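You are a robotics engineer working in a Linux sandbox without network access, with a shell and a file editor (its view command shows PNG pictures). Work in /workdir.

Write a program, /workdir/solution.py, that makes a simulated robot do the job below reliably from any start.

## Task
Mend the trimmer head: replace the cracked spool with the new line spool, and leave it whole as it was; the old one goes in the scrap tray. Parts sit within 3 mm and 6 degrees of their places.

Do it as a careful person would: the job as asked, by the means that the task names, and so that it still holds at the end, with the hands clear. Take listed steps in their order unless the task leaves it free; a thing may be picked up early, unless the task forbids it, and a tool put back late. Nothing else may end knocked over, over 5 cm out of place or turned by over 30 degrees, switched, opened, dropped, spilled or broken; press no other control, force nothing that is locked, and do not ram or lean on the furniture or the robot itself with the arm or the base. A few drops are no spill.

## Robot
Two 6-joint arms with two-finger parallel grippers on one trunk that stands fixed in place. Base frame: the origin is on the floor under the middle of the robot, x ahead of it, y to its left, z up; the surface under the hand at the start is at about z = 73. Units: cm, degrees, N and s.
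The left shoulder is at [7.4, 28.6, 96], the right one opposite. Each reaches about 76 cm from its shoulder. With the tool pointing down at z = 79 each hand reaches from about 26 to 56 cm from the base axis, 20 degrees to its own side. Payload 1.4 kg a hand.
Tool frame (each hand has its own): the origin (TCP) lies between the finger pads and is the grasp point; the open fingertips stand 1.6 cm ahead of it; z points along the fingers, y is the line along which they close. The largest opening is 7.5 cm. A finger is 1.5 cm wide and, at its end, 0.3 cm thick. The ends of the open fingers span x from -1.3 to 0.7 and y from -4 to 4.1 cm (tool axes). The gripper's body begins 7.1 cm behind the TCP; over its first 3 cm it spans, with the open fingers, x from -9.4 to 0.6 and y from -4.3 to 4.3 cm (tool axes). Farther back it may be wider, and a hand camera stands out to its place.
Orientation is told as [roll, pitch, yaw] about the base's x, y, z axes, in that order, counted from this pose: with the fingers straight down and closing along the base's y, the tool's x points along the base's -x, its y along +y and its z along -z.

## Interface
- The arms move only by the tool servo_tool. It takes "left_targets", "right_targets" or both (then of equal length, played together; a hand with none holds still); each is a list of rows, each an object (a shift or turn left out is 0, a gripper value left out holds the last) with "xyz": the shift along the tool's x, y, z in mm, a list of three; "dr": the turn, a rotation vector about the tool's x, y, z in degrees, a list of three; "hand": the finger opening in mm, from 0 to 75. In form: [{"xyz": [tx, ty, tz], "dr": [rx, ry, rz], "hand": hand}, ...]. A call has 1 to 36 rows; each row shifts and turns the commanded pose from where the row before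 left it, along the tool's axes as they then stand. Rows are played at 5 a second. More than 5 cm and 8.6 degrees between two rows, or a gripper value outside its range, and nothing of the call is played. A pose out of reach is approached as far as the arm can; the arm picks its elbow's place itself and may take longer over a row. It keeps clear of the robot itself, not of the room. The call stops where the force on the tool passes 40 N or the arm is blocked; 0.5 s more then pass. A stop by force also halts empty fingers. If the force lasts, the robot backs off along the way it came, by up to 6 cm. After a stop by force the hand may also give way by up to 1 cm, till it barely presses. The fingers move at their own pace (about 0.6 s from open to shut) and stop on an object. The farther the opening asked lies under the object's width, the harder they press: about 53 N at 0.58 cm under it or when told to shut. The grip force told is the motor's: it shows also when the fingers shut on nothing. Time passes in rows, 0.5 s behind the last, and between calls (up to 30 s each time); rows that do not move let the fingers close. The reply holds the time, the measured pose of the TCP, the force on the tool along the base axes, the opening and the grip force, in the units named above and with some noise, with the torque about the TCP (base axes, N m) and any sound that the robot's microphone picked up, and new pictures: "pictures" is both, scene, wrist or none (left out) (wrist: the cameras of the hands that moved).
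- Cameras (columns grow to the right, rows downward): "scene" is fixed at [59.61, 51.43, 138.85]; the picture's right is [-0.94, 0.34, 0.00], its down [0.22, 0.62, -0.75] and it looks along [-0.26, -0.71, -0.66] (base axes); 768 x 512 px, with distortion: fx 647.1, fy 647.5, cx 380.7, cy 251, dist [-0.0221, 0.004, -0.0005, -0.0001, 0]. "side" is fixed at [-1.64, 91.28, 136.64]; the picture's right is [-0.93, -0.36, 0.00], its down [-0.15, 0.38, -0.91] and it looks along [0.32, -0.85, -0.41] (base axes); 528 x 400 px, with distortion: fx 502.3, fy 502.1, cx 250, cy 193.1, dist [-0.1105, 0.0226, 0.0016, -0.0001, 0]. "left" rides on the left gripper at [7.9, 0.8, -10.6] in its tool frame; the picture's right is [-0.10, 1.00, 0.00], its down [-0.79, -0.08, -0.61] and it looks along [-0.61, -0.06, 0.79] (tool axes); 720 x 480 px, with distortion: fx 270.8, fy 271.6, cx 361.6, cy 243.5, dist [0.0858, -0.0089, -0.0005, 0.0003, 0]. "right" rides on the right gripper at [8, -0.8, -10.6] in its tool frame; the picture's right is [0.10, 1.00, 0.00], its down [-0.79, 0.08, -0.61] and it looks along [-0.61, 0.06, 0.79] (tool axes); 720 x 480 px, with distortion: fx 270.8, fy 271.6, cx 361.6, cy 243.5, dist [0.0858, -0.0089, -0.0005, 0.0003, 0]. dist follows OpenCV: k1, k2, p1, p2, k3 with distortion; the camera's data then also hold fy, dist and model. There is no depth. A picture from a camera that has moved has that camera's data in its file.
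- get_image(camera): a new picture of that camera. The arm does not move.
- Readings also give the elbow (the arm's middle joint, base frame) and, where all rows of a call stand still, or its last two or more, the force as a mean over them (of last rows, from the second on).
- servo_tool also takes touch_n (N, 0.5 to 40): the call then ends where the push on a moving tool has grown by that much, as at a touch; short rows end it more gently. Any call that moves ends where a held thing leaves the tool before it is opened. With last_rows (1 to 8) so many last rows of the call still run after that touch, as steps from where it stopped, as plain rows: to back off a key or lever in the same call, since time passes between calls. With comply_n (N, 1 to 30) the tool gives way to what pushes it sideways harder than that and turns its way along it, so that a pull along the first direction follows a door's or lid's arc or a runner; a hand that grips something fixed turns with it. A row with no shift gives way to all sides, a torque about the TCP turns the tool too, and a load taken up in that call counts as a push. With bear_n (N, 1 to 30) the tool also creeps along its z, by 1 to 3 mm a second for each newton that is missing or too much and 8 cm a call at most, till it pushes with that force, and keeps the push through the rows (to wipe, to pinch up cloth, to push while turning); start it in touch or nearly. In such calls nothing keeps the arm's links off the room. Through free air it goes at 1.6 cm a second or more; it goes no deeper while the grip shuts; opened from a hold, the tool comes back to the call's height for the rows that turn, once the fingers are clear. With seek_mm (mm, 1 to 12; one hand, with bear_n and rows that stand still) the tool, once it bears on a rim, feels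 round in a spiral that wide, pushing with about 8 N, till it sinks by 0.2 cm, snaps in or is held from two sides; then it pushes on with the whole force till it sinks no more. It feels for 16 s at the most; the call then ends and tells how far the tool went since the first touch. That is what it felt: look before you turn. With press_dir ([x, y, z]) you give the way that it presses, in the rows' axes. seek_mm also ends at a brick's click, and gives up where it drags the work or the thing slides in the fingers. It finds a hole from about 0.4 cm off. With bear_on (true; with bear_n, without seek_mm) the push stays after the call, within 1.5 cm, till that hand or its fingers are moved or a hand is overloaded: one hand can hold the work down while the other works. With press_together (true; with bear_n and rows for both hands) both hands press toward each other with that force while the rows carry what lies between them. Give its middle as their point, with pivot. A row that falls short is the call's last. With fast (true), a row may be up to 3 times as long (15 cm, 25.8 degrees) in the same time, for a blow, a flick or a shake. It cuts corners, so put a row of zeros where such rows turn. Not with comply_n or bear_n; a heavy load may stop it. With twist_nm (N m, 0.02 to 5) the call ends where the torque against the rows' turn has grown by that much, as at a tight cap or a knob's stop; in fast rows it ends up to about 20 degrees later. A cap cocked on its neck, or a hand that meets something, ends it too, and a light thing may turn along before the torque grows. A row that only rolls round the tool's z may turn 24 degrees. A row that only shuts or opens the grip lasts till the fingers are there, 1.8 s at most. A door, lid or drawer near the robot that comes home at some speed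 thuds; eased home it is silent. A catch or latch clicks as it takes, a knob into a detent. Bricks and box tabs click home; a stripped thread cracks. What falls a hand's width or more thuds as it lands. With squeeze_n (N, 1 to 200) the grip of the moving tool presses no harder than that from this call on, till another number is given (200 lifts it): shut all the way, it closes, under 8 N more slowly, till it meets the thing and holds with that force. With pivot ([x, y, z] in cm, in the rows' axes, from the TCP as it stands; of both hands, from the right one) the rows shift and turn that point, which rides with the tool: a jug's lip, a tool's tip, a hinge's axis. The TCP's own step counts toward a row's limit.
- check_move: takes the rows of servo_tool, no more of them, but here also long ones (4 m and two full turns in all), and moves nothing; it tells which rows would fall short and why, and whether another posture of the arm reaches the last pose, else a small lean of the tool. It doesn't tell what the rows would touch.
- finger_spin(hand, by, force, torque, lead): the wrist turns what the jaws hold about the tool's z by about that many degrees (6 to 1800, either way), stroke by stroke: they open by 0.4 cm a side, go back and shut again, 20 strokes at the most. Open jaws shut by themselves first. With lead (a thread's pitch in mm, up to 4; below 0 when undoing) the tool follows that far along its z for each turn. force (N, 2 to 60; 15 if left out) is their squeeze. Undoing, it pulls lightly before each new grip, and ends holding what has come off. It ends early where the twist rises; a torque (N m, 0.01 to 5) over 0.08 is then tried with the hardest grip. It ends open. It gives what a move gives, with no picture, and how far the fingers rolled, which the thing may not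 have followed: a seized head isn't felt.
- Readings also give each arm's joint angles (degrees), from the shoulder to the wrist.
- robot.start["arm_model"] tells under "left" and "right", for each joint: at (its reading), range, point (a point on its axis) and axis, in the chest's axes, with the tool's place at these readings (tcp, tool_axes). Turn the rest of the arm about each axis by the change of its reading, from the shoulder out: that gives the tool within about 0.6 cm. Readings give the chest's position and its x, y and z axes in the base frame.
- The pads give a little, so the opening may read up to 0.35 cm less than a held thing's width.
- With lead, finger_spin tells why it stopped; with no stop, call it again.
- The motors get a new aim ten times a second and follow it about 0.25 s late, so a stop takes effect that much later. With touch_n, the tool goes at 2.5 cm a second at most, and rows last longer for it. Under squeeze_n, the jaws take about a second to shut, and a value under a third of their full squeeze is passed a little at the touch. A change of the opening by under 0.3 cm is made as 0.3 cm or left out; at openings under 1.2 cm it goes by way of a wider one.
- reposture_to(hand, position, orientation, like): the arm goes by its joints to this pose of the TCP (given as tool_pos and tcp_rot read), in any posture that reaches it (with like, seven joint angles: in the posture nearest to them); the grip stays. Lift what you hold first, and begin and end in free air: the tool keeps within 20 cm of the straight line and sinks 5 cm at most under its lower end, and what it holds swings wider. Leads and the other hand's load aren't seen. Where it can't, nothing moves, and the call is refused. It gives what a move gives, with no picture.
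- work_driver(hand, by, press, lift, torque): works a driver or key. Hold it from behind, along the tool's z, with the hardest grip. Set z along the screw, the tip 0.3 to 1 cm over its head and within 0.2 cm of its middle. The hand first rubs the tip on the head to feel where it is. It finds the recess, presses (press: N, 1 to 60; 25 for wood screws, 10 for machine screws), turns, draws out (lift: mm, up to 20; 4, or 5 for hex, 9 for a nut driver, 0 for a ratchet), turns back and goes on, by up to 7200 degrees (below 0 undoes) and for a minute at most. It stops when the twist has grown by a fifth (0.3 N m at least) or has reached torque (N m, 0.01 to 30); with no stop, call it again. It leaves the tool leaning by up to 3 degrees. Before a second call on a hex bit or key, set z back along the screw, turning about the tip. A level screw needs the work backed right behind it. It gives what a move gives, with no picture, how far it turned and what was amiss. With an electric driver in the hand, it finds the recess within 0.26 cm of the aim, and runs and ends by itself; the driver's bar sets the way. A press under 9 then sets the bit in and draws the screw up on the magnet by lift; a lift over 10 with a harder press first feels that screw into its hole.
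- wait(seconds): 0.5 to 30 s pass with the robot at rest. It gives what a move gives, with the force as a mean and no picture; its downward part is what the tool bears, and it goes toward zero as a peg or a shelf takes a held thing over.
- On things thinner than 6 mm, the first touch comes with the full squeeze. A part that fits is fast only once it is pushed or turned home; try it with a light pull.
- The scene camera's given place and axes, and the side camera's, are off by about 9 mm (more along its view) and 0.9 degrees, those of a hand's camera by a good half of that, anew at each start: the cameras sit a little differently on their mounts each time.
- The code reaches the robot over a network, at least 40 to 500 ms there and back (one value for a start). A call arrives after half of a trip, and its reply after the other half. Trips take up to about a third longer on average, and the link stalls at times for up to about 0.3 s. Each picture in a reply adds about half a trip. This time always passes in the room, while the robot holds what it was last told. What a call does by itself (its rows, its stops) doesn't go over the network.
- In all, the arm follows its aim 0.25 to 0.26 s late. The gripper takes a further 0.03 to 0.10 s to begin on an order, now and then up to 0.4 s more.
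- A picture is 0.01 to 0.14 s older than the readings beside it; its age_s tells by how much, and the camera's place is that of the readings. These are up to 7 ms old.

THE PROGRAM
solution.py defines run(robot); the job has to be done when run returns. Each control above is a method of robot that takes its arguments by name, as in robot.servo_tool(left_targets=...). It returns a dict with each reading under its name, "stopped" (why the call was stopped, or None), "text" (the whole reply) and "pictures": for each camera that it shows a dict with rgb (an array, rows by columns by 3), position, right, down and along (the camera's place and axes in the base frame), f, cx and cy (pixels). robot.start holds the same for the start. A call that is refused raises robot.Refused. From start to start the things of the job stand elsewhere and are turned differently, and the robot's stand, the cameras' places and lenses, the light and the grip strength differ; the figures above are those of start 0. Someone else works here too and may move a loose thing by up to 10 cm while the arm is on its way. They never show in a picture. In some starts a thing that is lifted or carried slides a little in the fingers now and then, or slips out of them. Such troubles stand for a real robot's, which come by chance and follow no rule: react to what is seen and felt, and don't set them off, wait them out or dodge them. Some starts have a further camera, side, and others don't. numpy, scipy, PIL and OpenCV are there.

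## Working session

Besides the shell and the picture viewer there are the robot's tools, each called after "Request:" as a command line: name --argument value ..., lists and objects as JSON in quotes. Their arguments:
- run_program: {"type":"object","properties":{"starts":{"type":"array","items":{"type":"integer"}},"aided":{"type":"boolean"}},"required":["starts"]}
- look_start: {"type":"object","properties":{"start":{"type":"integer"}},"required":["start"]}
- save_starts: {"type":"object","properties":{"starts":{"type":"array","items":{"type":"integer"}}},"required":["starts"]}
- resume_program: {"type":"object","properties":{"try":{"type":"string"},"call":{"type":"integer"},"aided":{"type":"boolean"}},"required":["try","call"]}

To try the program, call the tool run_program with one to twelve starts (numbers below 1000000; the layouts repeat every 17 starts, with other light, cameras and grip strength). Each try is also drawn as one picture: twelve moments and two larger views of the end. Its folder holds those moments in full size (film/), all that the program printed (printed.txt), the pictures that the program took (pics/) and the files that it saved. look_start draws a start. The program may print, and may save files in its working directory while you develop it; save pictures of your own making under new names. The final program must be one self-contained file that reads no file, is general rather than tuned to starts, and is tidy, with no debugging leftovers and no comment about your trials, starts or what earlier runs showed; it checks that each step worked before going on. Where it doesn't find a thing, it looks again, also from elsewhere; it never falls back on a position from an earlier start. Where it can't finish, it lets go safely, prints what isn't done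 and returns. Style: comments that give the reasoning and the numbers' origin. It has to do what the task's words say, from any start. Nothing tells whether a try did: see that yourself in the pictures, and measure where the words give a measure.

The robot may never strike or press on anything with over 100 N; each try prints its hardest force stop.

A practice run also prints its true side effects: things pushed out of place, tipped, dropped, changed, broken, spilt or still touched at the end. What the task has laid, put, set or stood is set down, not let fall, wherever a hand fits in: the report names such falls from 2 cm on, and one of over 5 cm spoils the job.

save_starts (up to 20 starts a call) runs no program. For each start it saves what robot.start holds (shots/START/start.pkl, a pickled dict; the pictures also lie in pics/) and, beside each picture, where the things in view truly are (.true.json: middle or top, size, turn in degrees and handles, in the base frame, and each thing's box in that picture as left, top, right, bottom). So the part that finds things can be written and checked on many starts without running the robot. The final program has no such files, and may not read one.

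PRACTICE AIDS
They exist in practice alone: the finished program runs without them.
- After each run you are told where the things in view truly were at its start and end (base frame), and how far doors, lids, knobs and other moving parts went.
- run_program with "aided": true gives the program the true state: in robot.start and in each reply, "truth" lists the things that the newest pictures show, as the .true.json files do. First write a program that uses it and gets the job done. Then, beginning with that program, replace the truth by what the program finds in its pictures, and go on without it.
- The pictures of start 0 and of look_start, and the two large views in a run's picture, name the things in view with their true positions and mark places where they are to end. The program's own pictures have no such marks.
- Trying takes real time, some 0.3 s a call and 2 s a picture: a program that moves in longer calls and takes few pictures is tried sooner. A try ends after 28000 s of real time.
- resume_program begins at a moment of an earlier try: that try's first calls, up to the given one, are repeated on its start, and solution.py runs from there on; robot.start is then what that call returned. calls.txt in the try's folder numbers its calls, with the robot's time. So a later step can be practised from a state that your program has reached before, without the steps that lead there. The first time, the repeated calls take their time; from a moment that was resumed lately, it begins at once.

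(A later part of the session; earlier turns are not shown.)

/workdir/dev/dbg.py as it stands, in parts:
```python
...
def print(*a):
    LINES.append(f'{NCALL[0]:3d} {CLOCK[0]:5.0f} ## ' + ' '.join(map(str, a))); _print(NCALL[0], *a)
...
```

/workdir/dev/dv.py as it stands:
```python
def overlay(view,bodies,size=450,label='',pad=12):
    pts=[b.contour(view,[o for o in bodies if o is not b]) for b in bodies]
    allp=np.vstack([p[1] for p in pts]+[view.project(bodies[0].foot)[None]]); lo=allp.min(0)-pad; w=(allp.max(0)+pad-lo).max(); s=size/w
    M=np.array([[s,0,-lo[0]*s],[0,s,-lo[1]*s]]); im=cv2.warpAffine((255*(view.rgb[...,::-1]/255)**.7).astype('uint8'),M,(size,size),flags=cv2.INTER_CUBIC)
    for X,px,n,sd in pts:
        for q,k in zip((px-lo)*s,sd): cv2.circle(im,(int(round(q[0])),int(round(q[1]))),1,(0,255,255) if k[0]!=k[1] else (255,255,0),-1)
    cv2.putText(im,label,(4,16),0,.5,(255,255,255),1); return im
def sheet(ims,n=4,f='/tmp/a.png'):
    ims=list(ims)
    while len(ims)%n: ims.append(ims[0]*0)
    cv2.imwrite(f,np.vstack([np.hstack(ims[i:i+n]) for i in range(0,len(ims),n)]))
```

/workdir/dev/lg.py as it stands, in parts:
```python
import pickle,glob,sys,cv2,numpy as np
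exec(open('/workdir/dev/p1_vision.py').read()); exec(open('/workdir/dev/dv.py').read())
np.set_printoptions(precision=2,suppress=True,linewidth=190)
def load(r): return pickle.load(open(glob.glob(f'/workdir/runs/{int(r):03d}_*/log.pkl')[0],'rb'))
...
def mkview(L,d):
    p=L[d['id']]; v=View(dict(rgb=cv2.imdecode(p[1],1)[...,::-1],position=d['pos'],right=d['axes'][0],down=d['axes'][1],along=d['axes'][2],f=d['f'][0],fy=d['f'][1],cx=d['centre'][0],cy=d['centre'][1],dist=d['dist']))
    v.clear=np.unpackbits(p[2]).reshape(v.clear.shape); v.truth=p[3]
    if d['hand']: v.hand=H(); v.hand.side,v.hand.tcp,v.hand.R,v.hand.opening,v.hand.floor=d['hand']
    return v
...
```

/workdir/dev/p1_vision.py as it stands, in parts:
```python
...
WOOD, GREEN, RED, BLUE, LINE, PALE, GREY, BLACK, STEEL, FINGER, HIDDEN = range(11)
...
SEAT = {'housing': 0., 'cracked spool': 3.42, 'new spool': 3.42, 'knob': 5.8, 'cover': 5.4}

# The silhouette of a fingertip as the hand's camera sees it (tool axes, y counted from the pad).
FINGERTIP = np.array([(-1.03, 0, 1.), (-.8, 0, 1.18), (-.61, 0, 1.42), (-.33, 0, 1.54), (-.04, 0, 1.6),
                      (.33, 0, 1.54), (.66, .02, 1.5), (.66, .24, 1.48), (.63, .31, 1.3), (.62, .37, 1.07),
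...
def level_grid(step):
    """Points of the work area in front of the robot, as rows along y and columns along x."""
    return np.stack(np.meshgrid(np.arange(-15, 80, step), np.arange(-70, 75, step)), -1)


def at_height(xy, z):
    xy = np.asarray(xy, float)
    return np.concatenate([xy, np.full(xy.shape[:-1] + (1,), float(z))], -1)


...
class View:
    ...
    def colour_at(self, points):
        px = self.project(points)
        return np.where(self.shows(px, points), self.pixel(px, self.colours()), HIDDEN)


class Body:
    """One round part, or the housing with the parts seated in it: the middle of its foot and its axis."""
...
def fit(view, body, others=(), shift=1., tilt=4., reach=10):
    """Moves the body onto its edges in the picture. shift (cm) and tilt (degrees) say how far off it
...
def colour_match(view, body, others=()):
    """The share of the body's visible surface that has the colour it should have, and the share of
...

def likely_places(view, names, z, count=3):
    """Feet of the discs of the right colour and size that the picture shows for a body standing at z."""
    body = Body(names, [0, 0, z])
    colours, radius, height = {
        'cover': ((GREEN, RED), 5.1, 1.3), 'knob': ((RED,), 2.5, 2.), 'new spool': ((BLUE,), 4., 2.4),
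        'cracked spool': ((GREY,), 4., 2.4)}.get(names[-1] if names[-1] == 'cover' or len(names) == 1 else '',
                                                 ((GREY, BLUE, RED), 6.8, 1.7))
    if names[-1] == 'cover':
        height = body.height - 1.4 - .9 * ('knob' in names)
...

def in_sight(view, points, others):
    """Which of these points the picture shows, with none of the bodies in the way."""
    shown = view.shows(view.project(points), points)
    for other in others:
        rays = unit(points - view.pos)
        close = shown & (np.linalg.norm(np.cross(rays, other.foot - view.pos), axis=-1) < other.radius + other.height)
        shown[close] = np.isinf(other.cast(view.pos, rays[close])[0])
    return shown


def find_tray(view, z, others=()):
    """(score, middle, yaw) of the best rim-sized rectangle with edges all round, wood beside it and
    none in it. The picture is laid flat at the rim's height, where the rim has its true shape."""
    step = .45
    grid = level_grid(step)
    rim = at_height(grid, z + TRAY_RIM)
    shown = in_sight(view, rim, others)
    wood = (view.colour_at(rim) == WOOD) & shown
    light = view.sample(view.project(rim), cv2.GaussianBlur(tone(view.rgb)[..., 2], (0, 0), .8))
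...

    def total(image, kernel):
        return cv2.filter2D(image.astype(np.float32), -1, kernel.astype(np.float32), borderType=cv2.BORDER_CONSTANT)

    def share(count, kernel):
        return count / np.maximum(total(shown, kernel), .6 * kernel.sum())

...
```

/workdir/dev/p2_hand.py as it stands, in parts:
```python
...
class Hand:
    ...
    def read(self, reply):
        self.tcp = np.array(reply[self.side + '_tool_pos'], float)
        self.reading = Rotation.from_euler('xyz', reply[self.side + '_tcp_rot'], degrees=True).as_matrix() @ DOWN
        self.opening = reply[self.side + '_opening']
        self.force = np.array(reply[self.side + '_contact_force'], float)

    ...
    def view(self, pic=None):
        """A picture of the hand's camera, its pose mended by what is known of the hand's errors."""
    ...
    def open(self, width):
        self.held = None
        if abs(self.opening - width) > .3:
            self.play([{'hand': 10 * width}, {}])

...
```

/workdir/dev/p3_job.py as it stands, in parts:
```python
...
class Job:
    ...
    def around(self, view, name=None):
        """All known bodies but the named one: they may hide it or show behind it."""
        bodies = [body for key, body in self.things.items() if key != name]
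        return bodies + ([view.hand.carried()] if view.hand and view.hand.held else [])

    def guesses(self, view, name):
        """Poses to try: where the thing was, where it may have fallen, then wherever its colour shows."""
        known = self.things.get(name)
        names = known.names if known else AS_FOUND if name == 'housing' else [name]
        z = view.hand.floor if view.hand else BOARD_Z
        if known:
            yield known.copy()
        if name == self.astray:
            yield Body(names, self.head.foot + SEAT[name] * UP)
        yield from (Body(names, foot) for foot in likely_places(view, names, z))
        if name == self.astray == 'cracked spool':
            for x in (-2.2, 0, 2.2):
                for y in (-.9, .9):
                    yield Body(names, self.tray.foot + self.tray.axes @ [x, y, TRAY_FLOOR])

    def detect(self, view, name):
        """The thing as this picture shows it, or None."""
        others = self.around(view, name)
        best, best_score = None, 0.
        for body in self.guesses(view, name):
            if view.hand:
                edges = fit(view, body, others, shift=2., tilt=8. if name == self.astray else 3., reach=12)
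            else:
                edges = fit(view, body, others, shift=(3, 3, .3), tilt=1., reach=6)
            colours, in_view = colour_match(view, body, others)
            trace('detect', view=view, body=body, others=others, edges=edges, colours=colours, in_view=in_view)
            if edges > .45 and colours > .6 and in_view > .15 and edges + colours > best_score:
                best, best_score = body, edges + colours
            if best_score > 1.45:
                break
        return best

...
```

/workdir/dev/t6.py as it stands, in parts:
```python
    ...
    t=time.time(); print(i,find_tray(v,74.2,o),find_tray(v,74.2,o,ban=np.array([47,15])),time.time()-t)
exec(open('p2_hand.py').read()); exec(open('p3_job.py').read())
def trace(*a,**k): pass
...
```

```bash
cd /workdir; grep -E 'tray|grip|##|!!|pull|settle' runs/014_start5/trace.txt | cut -c1-150 | head -50; grep -E '^20[0-9]' runs/014_start5/trace.txt | cut -c1-150; grep -hE 'pull|!!' runs/014_start{0,1,3,7,11}/trace.txt | cut -c1-60
```

```text
  3    12 grip cover right [  0. -15.  30.] 6.39
 13    27 !! pop  [] [44.27, 1.97, 86.15]
 25    46 grip knob left [  0. -15. -20.] 6.54
 47    88 grip cracked spool left [  0. -20. -30.] 7.69
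 61   108 place 4.49 tray [57.45 20.9  74.6 ] 10
 61   108 place 4.49 tray [57.45 20.9  74.6 ] 10
 64   112 tray #88 0.6 [58.8 20.9] 86 ([57.9, 21.6, 75.6], -91.0)
 64   112 ## looking for the tray elsewhere
 65   112 tray #90 0.56 [49.35 -6.1 ] 64 ([57.9, 21.6, 75.6], -91.0)
 66   112 tray #92 0.83 [57.45 21.35] -88 ([57.9, 21.6, 75.6], -91.0)
 66   112 ## the tray was not beside the hand
 66   112 place 4.45 tray [57.45 21.35 74.6 ] 20
 66   112 place 4.45 tray [57.45 21.35 74.6 ] 20
 68   118 tray #98 0.67 [58.8 20.9] 86 ([57.9, 21.6, 75.6], -91.0)
 77   134 tray #112 0.77 [57.9 20. ] 84 ([57.9, 21.6, 75.6], -91.0)
 77   134 grip cracked spool left [  0. -20. -20.] 7.6
 89   152 place 4.89 tray [57.9  20.   74.79] 0
 89   152 place 4.89 tray [57.9  20.   74.79] 0
 92   156 tray #136 0.45 [57.9  20.45] -88 ([57.9, 21.6, 75.6], -91.0)
 92   156 ## looking for the tray elsewhere
 93   156 tray #138 0.68 [49.35 -6.1 ] 64 ([57.9, 21.6, 75.6], -91.0)
 93   156 ## the tray was not beside the hand
102   173 tray #152 0.83 [57.45 20.9 ] 84 ([57.9, 21.6, 75.6], -91.0)
102   173 grip cracked spool left [  0. -20. -10.] 7.6
114   191 place 4.74 tray [57.45 20.9  74.85] 0
114   191 place 4.74 tray [57.45 20.9  74.85] 0
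116   193 tray #173 0.65 [58.35 20.  ] 86 ([57.9, 21.6, 75.6], -91.0)
116   193 place 4.79 tray [58.35 20.   74.76] 0
118   196 tray #178 0.27 [64.65 20.45] 46 ([57.9, 21.6, 75.6], -91.0)
126   211 tray #188 0.61 [57.9  21.35] 86 ([57.9, 21.6, 75.6], -91.0)
126   211 grip new spool right [ -0. -15.  10.] 6.26
133   226 ## the new spool is not where it was
135   229 grip new spool right [  0. -15.  20.] 5.2
162   266 settle off [-0.08  0.03  0.04] tilt 0.0
162   266 grip knob left [  0. -15. -20.] 4.39
191   311 settle off [-0.02 -0.05 -0.02] tilt 0.0
191   311 grip cover right [  0. -20.  70.] 8.38
208   345 ## looking for the housing elsewhere
209   345 ## the head was not under the hand
211   348 ## looking for the housing elsewhere
213   348 ## the head was not under the hand
215   351 ## looking for the housing elsewhere
216   351 ## the head was not under the hand
218   354 ## looking for the housing elsewhere
220   354 ## the head was not under the hand
222   357 ## looking for the housing elsewhere
223   357 ## the head was not under the hand
200   334 near [0.09 0.08 1.05] F [0.6 0.1 1.4]
202   338 closed cover [ 51.16 -14.45  77.95] 5.7 F [2.1 0.8 4.3]
205   341 held #305 right cover 1 [ 50.97 -14.23  82.29] tilt 0.1 e 0.77 c  v  T[51.1, -15.0] z81.5 t0
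205   341 place 3.28 housing [44.98 -0.8  80.08] 0
208   345 held #310 right cover 1 [44.88 -0.77 85.79] tilt 0.41 e 0.73 c  v  T[45.3, -2.1] z84.8 t1
208   345 detect #311 right housing 3 [45.09 -0.49 76.62] tilt 1.84 e 0.06 c 0.62 v 0.5 T[44.9, 0.2] z74.2 t0
208   345 detect #312 right housing 3 [59.76 26.   75.8 ] tilt 0.83 e 0.4 c 0.99 v 0.24 T[44.9, 0.2] z74.2 t0
208   345 detect #313 right housing 3 [27.6   1.75 75.45] tilt 0.26 e 0.06 c 0.67 v 0.55 T[44.9, 0.2] z74.2 t0
208   345 detect #314 right housing 3 [42.41 -0.85 74.64] tilt 1.55 e 0.17 c 0.32 v 0.51 T[44.9, 0.2] z74.2 t0
208   345 ## looking for the housing elsewhere
209   345 detect #316 fixed housing 3 [43.51  0.61 74.69] tilt 0.03 e 0.1 c 0.41 v 1.0 T[44.9, 0.2] z74.2 t0
209   345 detect #317 fixed housing 3 [41.45 -0.72 74.23] tilt 0.34 e 0.56 c 0.65 v 1.0 T[44.9, 0.2] z74.2 t0
209   345 detect #318 fixed housing 3 [ 12.31 -46.24  74.19] tilt 0.1 e 0.05 c 0.57 v 0.78 T[44.9, 0.2] z74.2 t0
209   345 detect #319 fixed housing 3 [ 26.35 -10.71  74.21] tilt 0.04 e 0.07 c 0.23 v 0.98 T[44.9, 0.2] z74.2 t0
209   345 ## the head was not under the hand
209   345 place 3.21 housing [41.45 -0.72 79.63] 0
 13    30 !! pop  [] [47.56, -8.33, 85.86]
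190   335 pull rise 0.41 pull 1.6
193   341 !! snap stopped in row 12 (right hand): the force 
196   347 pull rise 0.16 pull 8.9
 12    23 !! pop  [] [45.04, 8.0, 82.78]
158   234 !! snap stopped in row 8 (left hand): the force on
161   238 pull rise 0.21 pull 9.1
 13    26 !! pop  [] [47.11, -13.6, 85.12]
182   269 !! snap stopped in row 8 (right hand): the force o
185   274 pull rise 0.13 pull 13.0
 13    25 !! pop  [] [32.11, 6.48, 85.39]
173   252 pull rise 0.5 pull 1.8
176   257 !! snap stopped in row 10 (left hand): the force o
179   262 pull rise 0.13 pull 13.2
 13    27 !! pop  [] [23.44, 20.66, 85.43]
159   236 !! snap stopped in row 4 (left hand): the force on
162   242 pull rise 0.44 pull 8.4
168   252 pull rise 0.42 pull 10.9
```

```bash
cd /workdir; grep -E '^ (6[89]|7[0-7]|9[3-9]) |^10[0-2] |^1(18|2[0-6]) ' runs/014_start5/trace.txt | cut -c1-150; cd dev; sed -i "s#def load(r): .*#def load(r): return pickle.load(open(glob.glob(f'/workdir/runs/*{r}/log.pkl')[0] if '_' in str(r) else glob.glob(f'/workdir/runs/{int(r):03d}_*/log.pkl')[0],'rb'))#" lg.py; python lg.py 14_start5 f 88 136 178 311
```

```text
 68   118 held #97 left cracked spool 1 [52.25 10.51 83.49] tilt 0.33 e 0.65 c  v  T[51.9, 11.2] z83.0 t2
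 68   118 tray #98 0.67 [58.8 20.9] 86 ([57.9, 21.6, 75.6], -91.0)
 68   118 place 16.38 board [43.   14.   74.61] 0
 70   122 held #102 left cracked spool 1 [42.8  14.05 80.54] tilt 0.64 e 0.64 c  v  T[42.4, 14.9] z80.1 t2
 70   122 held #103 left cracked spool 1 [42.8  14.05 80.54] tilt 0.64 e 0.64 c  v  T[42.4, 14.9] z80.1 t2
 73   129 down [ 0.02  0.03 -0.11] True F [-0.8 -0.8  2.1]
 77   134 detect #111 left cracked spool 1 [43.13 13.99 74.4 ] tilt 1.58 e 0.76 c 0.92 v 1.0 T[42.6, 14.7] z74.2 t0
 77   134 tray #112 0.77 [57.9 20. ] 84 ([57.9, 21.6, 75.6], -91.0)
 77   134 grip cracked spool left [  0. -20. -20.] 7.6
 93   156 tray #138 0.68 [49.35 -6.1 ] 64 ([57.9, 21.6, 75.6], -91.0)
 93   156 ## the tray was not beside the hand
 93   156 place 45.48 board [45.   16.   74.61] 0
 95   161 held #142 left cracked spool 1 [44.94 15.68 82.4 ] tilt 0.63 e 0.64 c  v  T[44.5, 16.2] z81.9 t1
 95   161 held #143 left cracked spool 1 [44.93 15.69 82.4 ] tilt 0.64 e 0.64 c  v  T[44.5, 16.2] z81.9 t1
 98   169 down [0.01 0.02 0.12] True F [-3.2  0.8  1.7]
102   173 detect #151 left cracked spool 1 [44.99 16.05 74.45] tilt 0.18 e 0.74 c 0.93 v 1.0 T[44.6, 16.6] z74.2 t0
102   173 tray #152 0.83 [57.45 20.9 ] 84 ([57.9, 21.6, 75.6], -91.0)
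102   173 grip cracked spool left [  0. -20. -10.] 7.6
118   196 held #177 left cracked spool 1 [58.43 19.86 82.62] tilt 0.16 e 0.67 c  v  T[58.1, 20.3] z82.3 t0
118   196 tray #178 0.27 [64.65 20.45] 46 ([57.9, 21.6, 75.6], -91.0)
122   206 down [-0.17  0.03  0.07] True F [ 1.5 -0.6  4.7]
126   211 detect #187 left cracked spool 1 [58.35 20.1  74.85] tilt 1.21 e 0.69 c 0.94 v 1.0 T[57.9, 20.5] z74.6 t0
126   211 tray #188 0.61 [57.9  21.35] 86 ([57.9, 21.6, 75.6], -91.0)
126   211 grip new spool right [ -0. -15.  10.] 6.26
```

View /tmp/a.png

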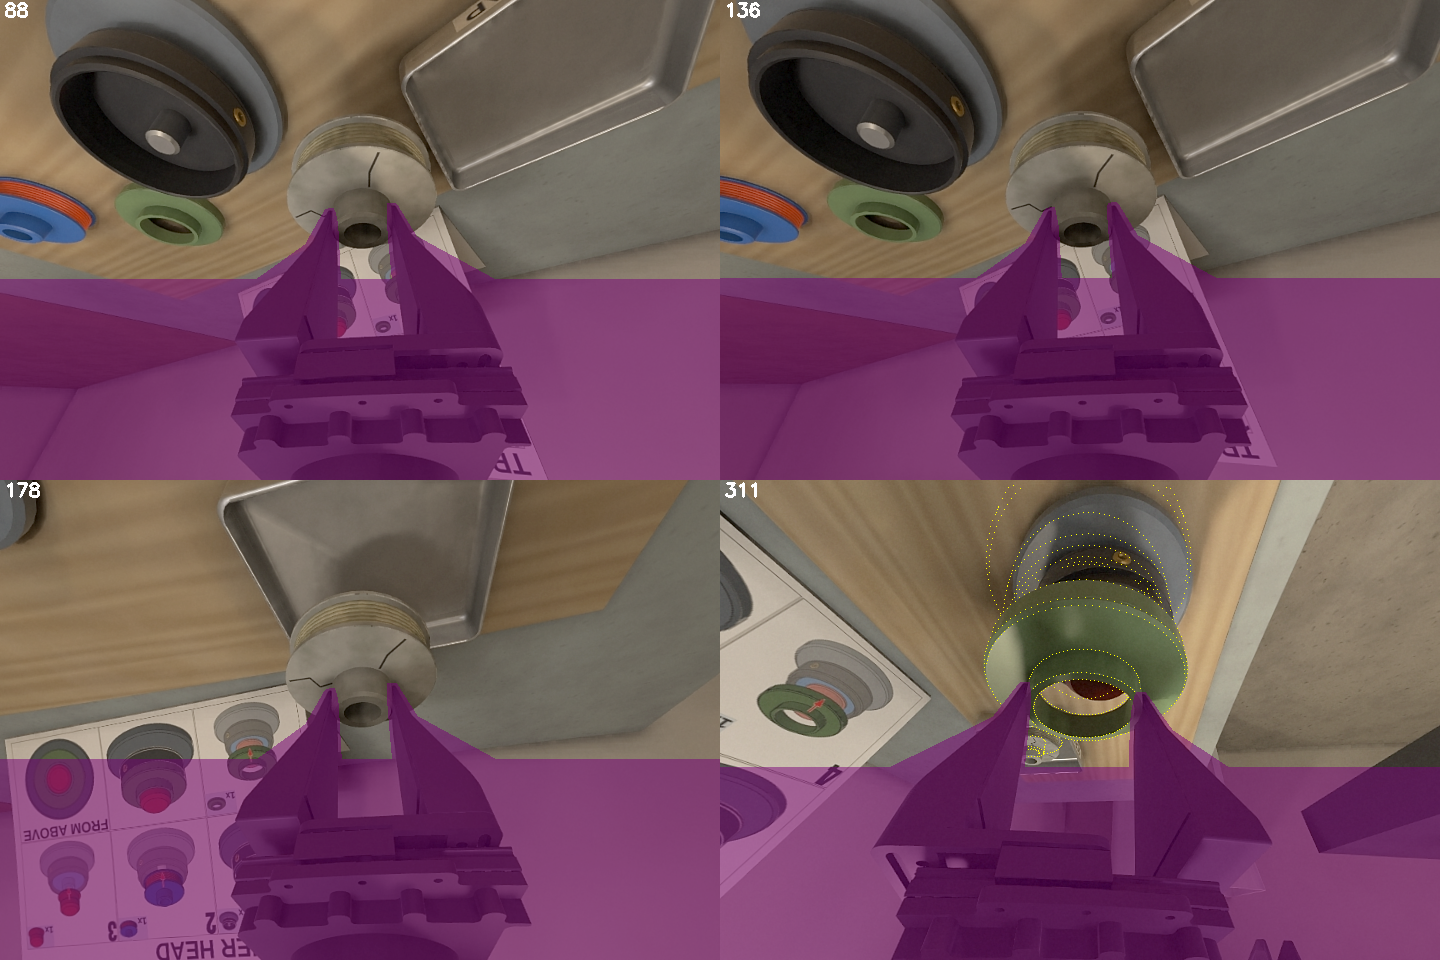

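```bash
cd /workdir/dev; python - <<'EOF'
s=open('p1_vision.py').read()
i=s.index("def in_sight("); j=s.index("def find_tray(")
ins=s[i:j]; s=s[:i]+s[j:]
i=s.index("def likely_places("); j=s.index("def find_tray(")
s=s[:i]+ins+'''def likely_places(view, names, z, others=(), count=3):
    """Feet of the discs of the right colour and size that the picture shows for a body standing at z.
    The picture is laid flat at the height of the body's widest face."""
    colours, radius, height = DISCS[names[0]]
    if names[1:] and names[-1] == 'cover':
        colours, radius, height = (GREEN, RED), 5.1, SEAT['cover'] + 1.3
    step = .4
    grid = level_grid(step)
    points = at_height(grid, z + height)
    shown = in_sight(view, points, others)
    seen = np.where(shown, view.colour_at(points), HIDDEN)

    def share(mask, inner, outer):
        r = np.hypot(*np.meshgrid(*[np.arange(-outer // step, outer // step + 1) * step] * 2))
        kernel = (r >= inner) & (r <= outer)
        return total(mask, kernel) / np.maximum(total(shown, kernel), .35 * kernel.sum())

    mine, widest = np.isin(seen, colours), DISCS[names[0]][1]
    inside = share(mine, 0, radius)
    score = inside - share(mine, radius + .2, radius + 1.7) + .5 * share(seen == WOOD, widest + .5, widest + 3.5)
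    score[inside < .4] = 0
    places = []
    while len(places) < count and score.max() > .5:
        xy = grid.reshape(-1, 2)[score.argmax()]
        places.append(at_height(xy, z))
        score[np.linalg.norm(grid - xy, axis=-1) < radius / 2] = 0
    return places


'''+s[j:]
s=s.replace('''    def total(image, kernel):
        return cv2.filter2D(image.astype(np.float32), -1, kernel.astype(np.float32), borderType=cv2.BORDER_CONSTANT)

''','')
s=s.replace("def in_sight(",'''def total(image, kernel):
    return cv2.filter2D(image.astype(np.float32), -1, kernel.astype(np.float32), borderType=cv2.BORDER_CONSTANT)


def in_sight(''')
s=s.replace("\n# The silhouette of a fingertip","""# Colours, radius and height of the disc by which each is first spotted.
DISCS = {'housing': ((GREY, BLUE, RED), 6.8, 1.), 'cover': ((GREEN,), 5.1, .9), 'knob': ((RED,), 2.8, 1.6),
         'new spool': ((BLUE,), 4., 2.4), 'cracked spool': ((GREY,), 4., 2.4)}

# The silhouette of a fingertip""")
open('p1_vision.py','w').write(s)
s=open('p3_job.py').read()
s=s.replace("likely_places(view, names, z))","likely_places(view, names, z, self.around(view, name)))").replace("else 3., reach=12)","else 3., reach=18)")
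open('p3_job.py','w').write(s)
EOF
cat > t8.py <<'EOF'
from lg import *
import time,collections
from multiprocessing import Pool
def job(r):
    L=load(r); out=[]; rng=np.random.default_rng(0); n=0
    for i,e in enumerate(L):
        if e[0]=='detect' and e[4]>.55 and e[5]>.7 and e[1]['hand']:
            n+=1
            if n%2: continue
            v=mkview(L,e[1]); b=Body(*e[2]); o=[Body(*x) for x in e[3]]
            if b.foot[2]>76.5: continue
            t=time.time(); P=likely_places(v,b.names,b.foot[2]+rng.normal(0,.7),o); t=time.time()-t
            res=None
            for k,p in enumerate(P):
                c=Body(b.names,p); q=fit(v,c,o,2.,3.,18)
                if np.linalg.norm(c.foot-b.foot)<.5: res=(k,np.linalg.norm((p-b.foot)[:2])); break
                elif q>.45 and colour_match(v,c,o)[0]>.6: out.append(('FALSE',r,i,b.names,c.foot-b.foot,q))
            c=Body(b.names,b.foot+rng.normal(0,[1,1,.6])); d=c.foot-b.foot; q=fit(v,c,o,2.,3.,18); ok=np.linalg.norm(c.foot-b.foot)<.5
            if not ok and q>.45 and colour_match(v,c,o)[0]>.6: out.append(('FALSE',r,i,b.names,c.foot-b.foot,q))
            out.append((b.names[0]+str(len(b.names))+('H' if v.hand.opening<5.5 or 5.65<v.hand.opening<6 else ''),r,i,res,ok,t))
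    return out
R=sum(Pool(2).map(job,sys.argv[1:]),[])
G=collections.defaultdict(list)
for r in R:
    if r[0]=='FALSE': print(r)
    else: G[r[0]].append(r)
for k,g in sorted(G.items()): print(k,len(g),'scratch miss',[(r[1],r[2]) for r in g if not r[3]],'err',np.percentile([r[3][1] for r in g if r[3]],[50,90]),'near miss',sum(not r[4] for r in g),'t',np.mean([r[5] for r in g]).round(2))
EOF
export OMP_NUM_THREADS=1 OPENBLAS_NUM_THREADS=1; time python t8.py 13 14_start0 14_start1 14_start3 14_start5 14_start7 14_start11
```

```text
('FALSE', '14_start1', 164, ['housing', 'new spool'], array([ 0.71,  0.15, -1.23]), np.float64(0.4520547945205479))
('FALSE', '14_start11', 161, ['housing', 'new spool'], array([ 0.46,  0.27, -1.37]), np.float64(0.46236559139784944))
cover1 14 scratch miss [] err [0.31 0.66] near miss 0 t 0.08
cracked spool1 11 scratch miss [('14_start1', 103), ('14_start5', 187), ('14_start7', 100), ('14_start11', 101)] err [0.36 1.07] near miss 1 t 0.09
housing1 3 scratch miss [] err [0.19 0.52] near miss 0 t 0.09
housing1H 8 scratch miss [] err [0.19 0.38] near miss 1 t 0.09
housing2 6 scratch miss [] err [0.23 0.34] near miss 2 t 0.09
housing2H 10 scratch miss [] err [0.29 0.48] near miss 5 t 0.09
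housing3 10 scratch miss [('14_start3', 43), ('14_start5', 44), ('14_start11', 42)] err [0.29 0.39] near miss 0 t 0.08
housing3H 7 scratch miss [] err [0.2  0.48] near miss 0 t 0.08
housing4 13 scratch miss [] err [0.21 0.38] near miss 1 t 0.08
knob1 8 scratch miss [] err [0.56 1.45] near miss 1 t 0.09
new spool1 17 scratch miss [] err [0.3  0.63] near miss 1 t 0.09
new spool1H 1 scratch miss [] err [0.29 0.29] near miss 0 t 0.1
real	0m19.575s
user	0m31.816s
sys	0m2.326s
```

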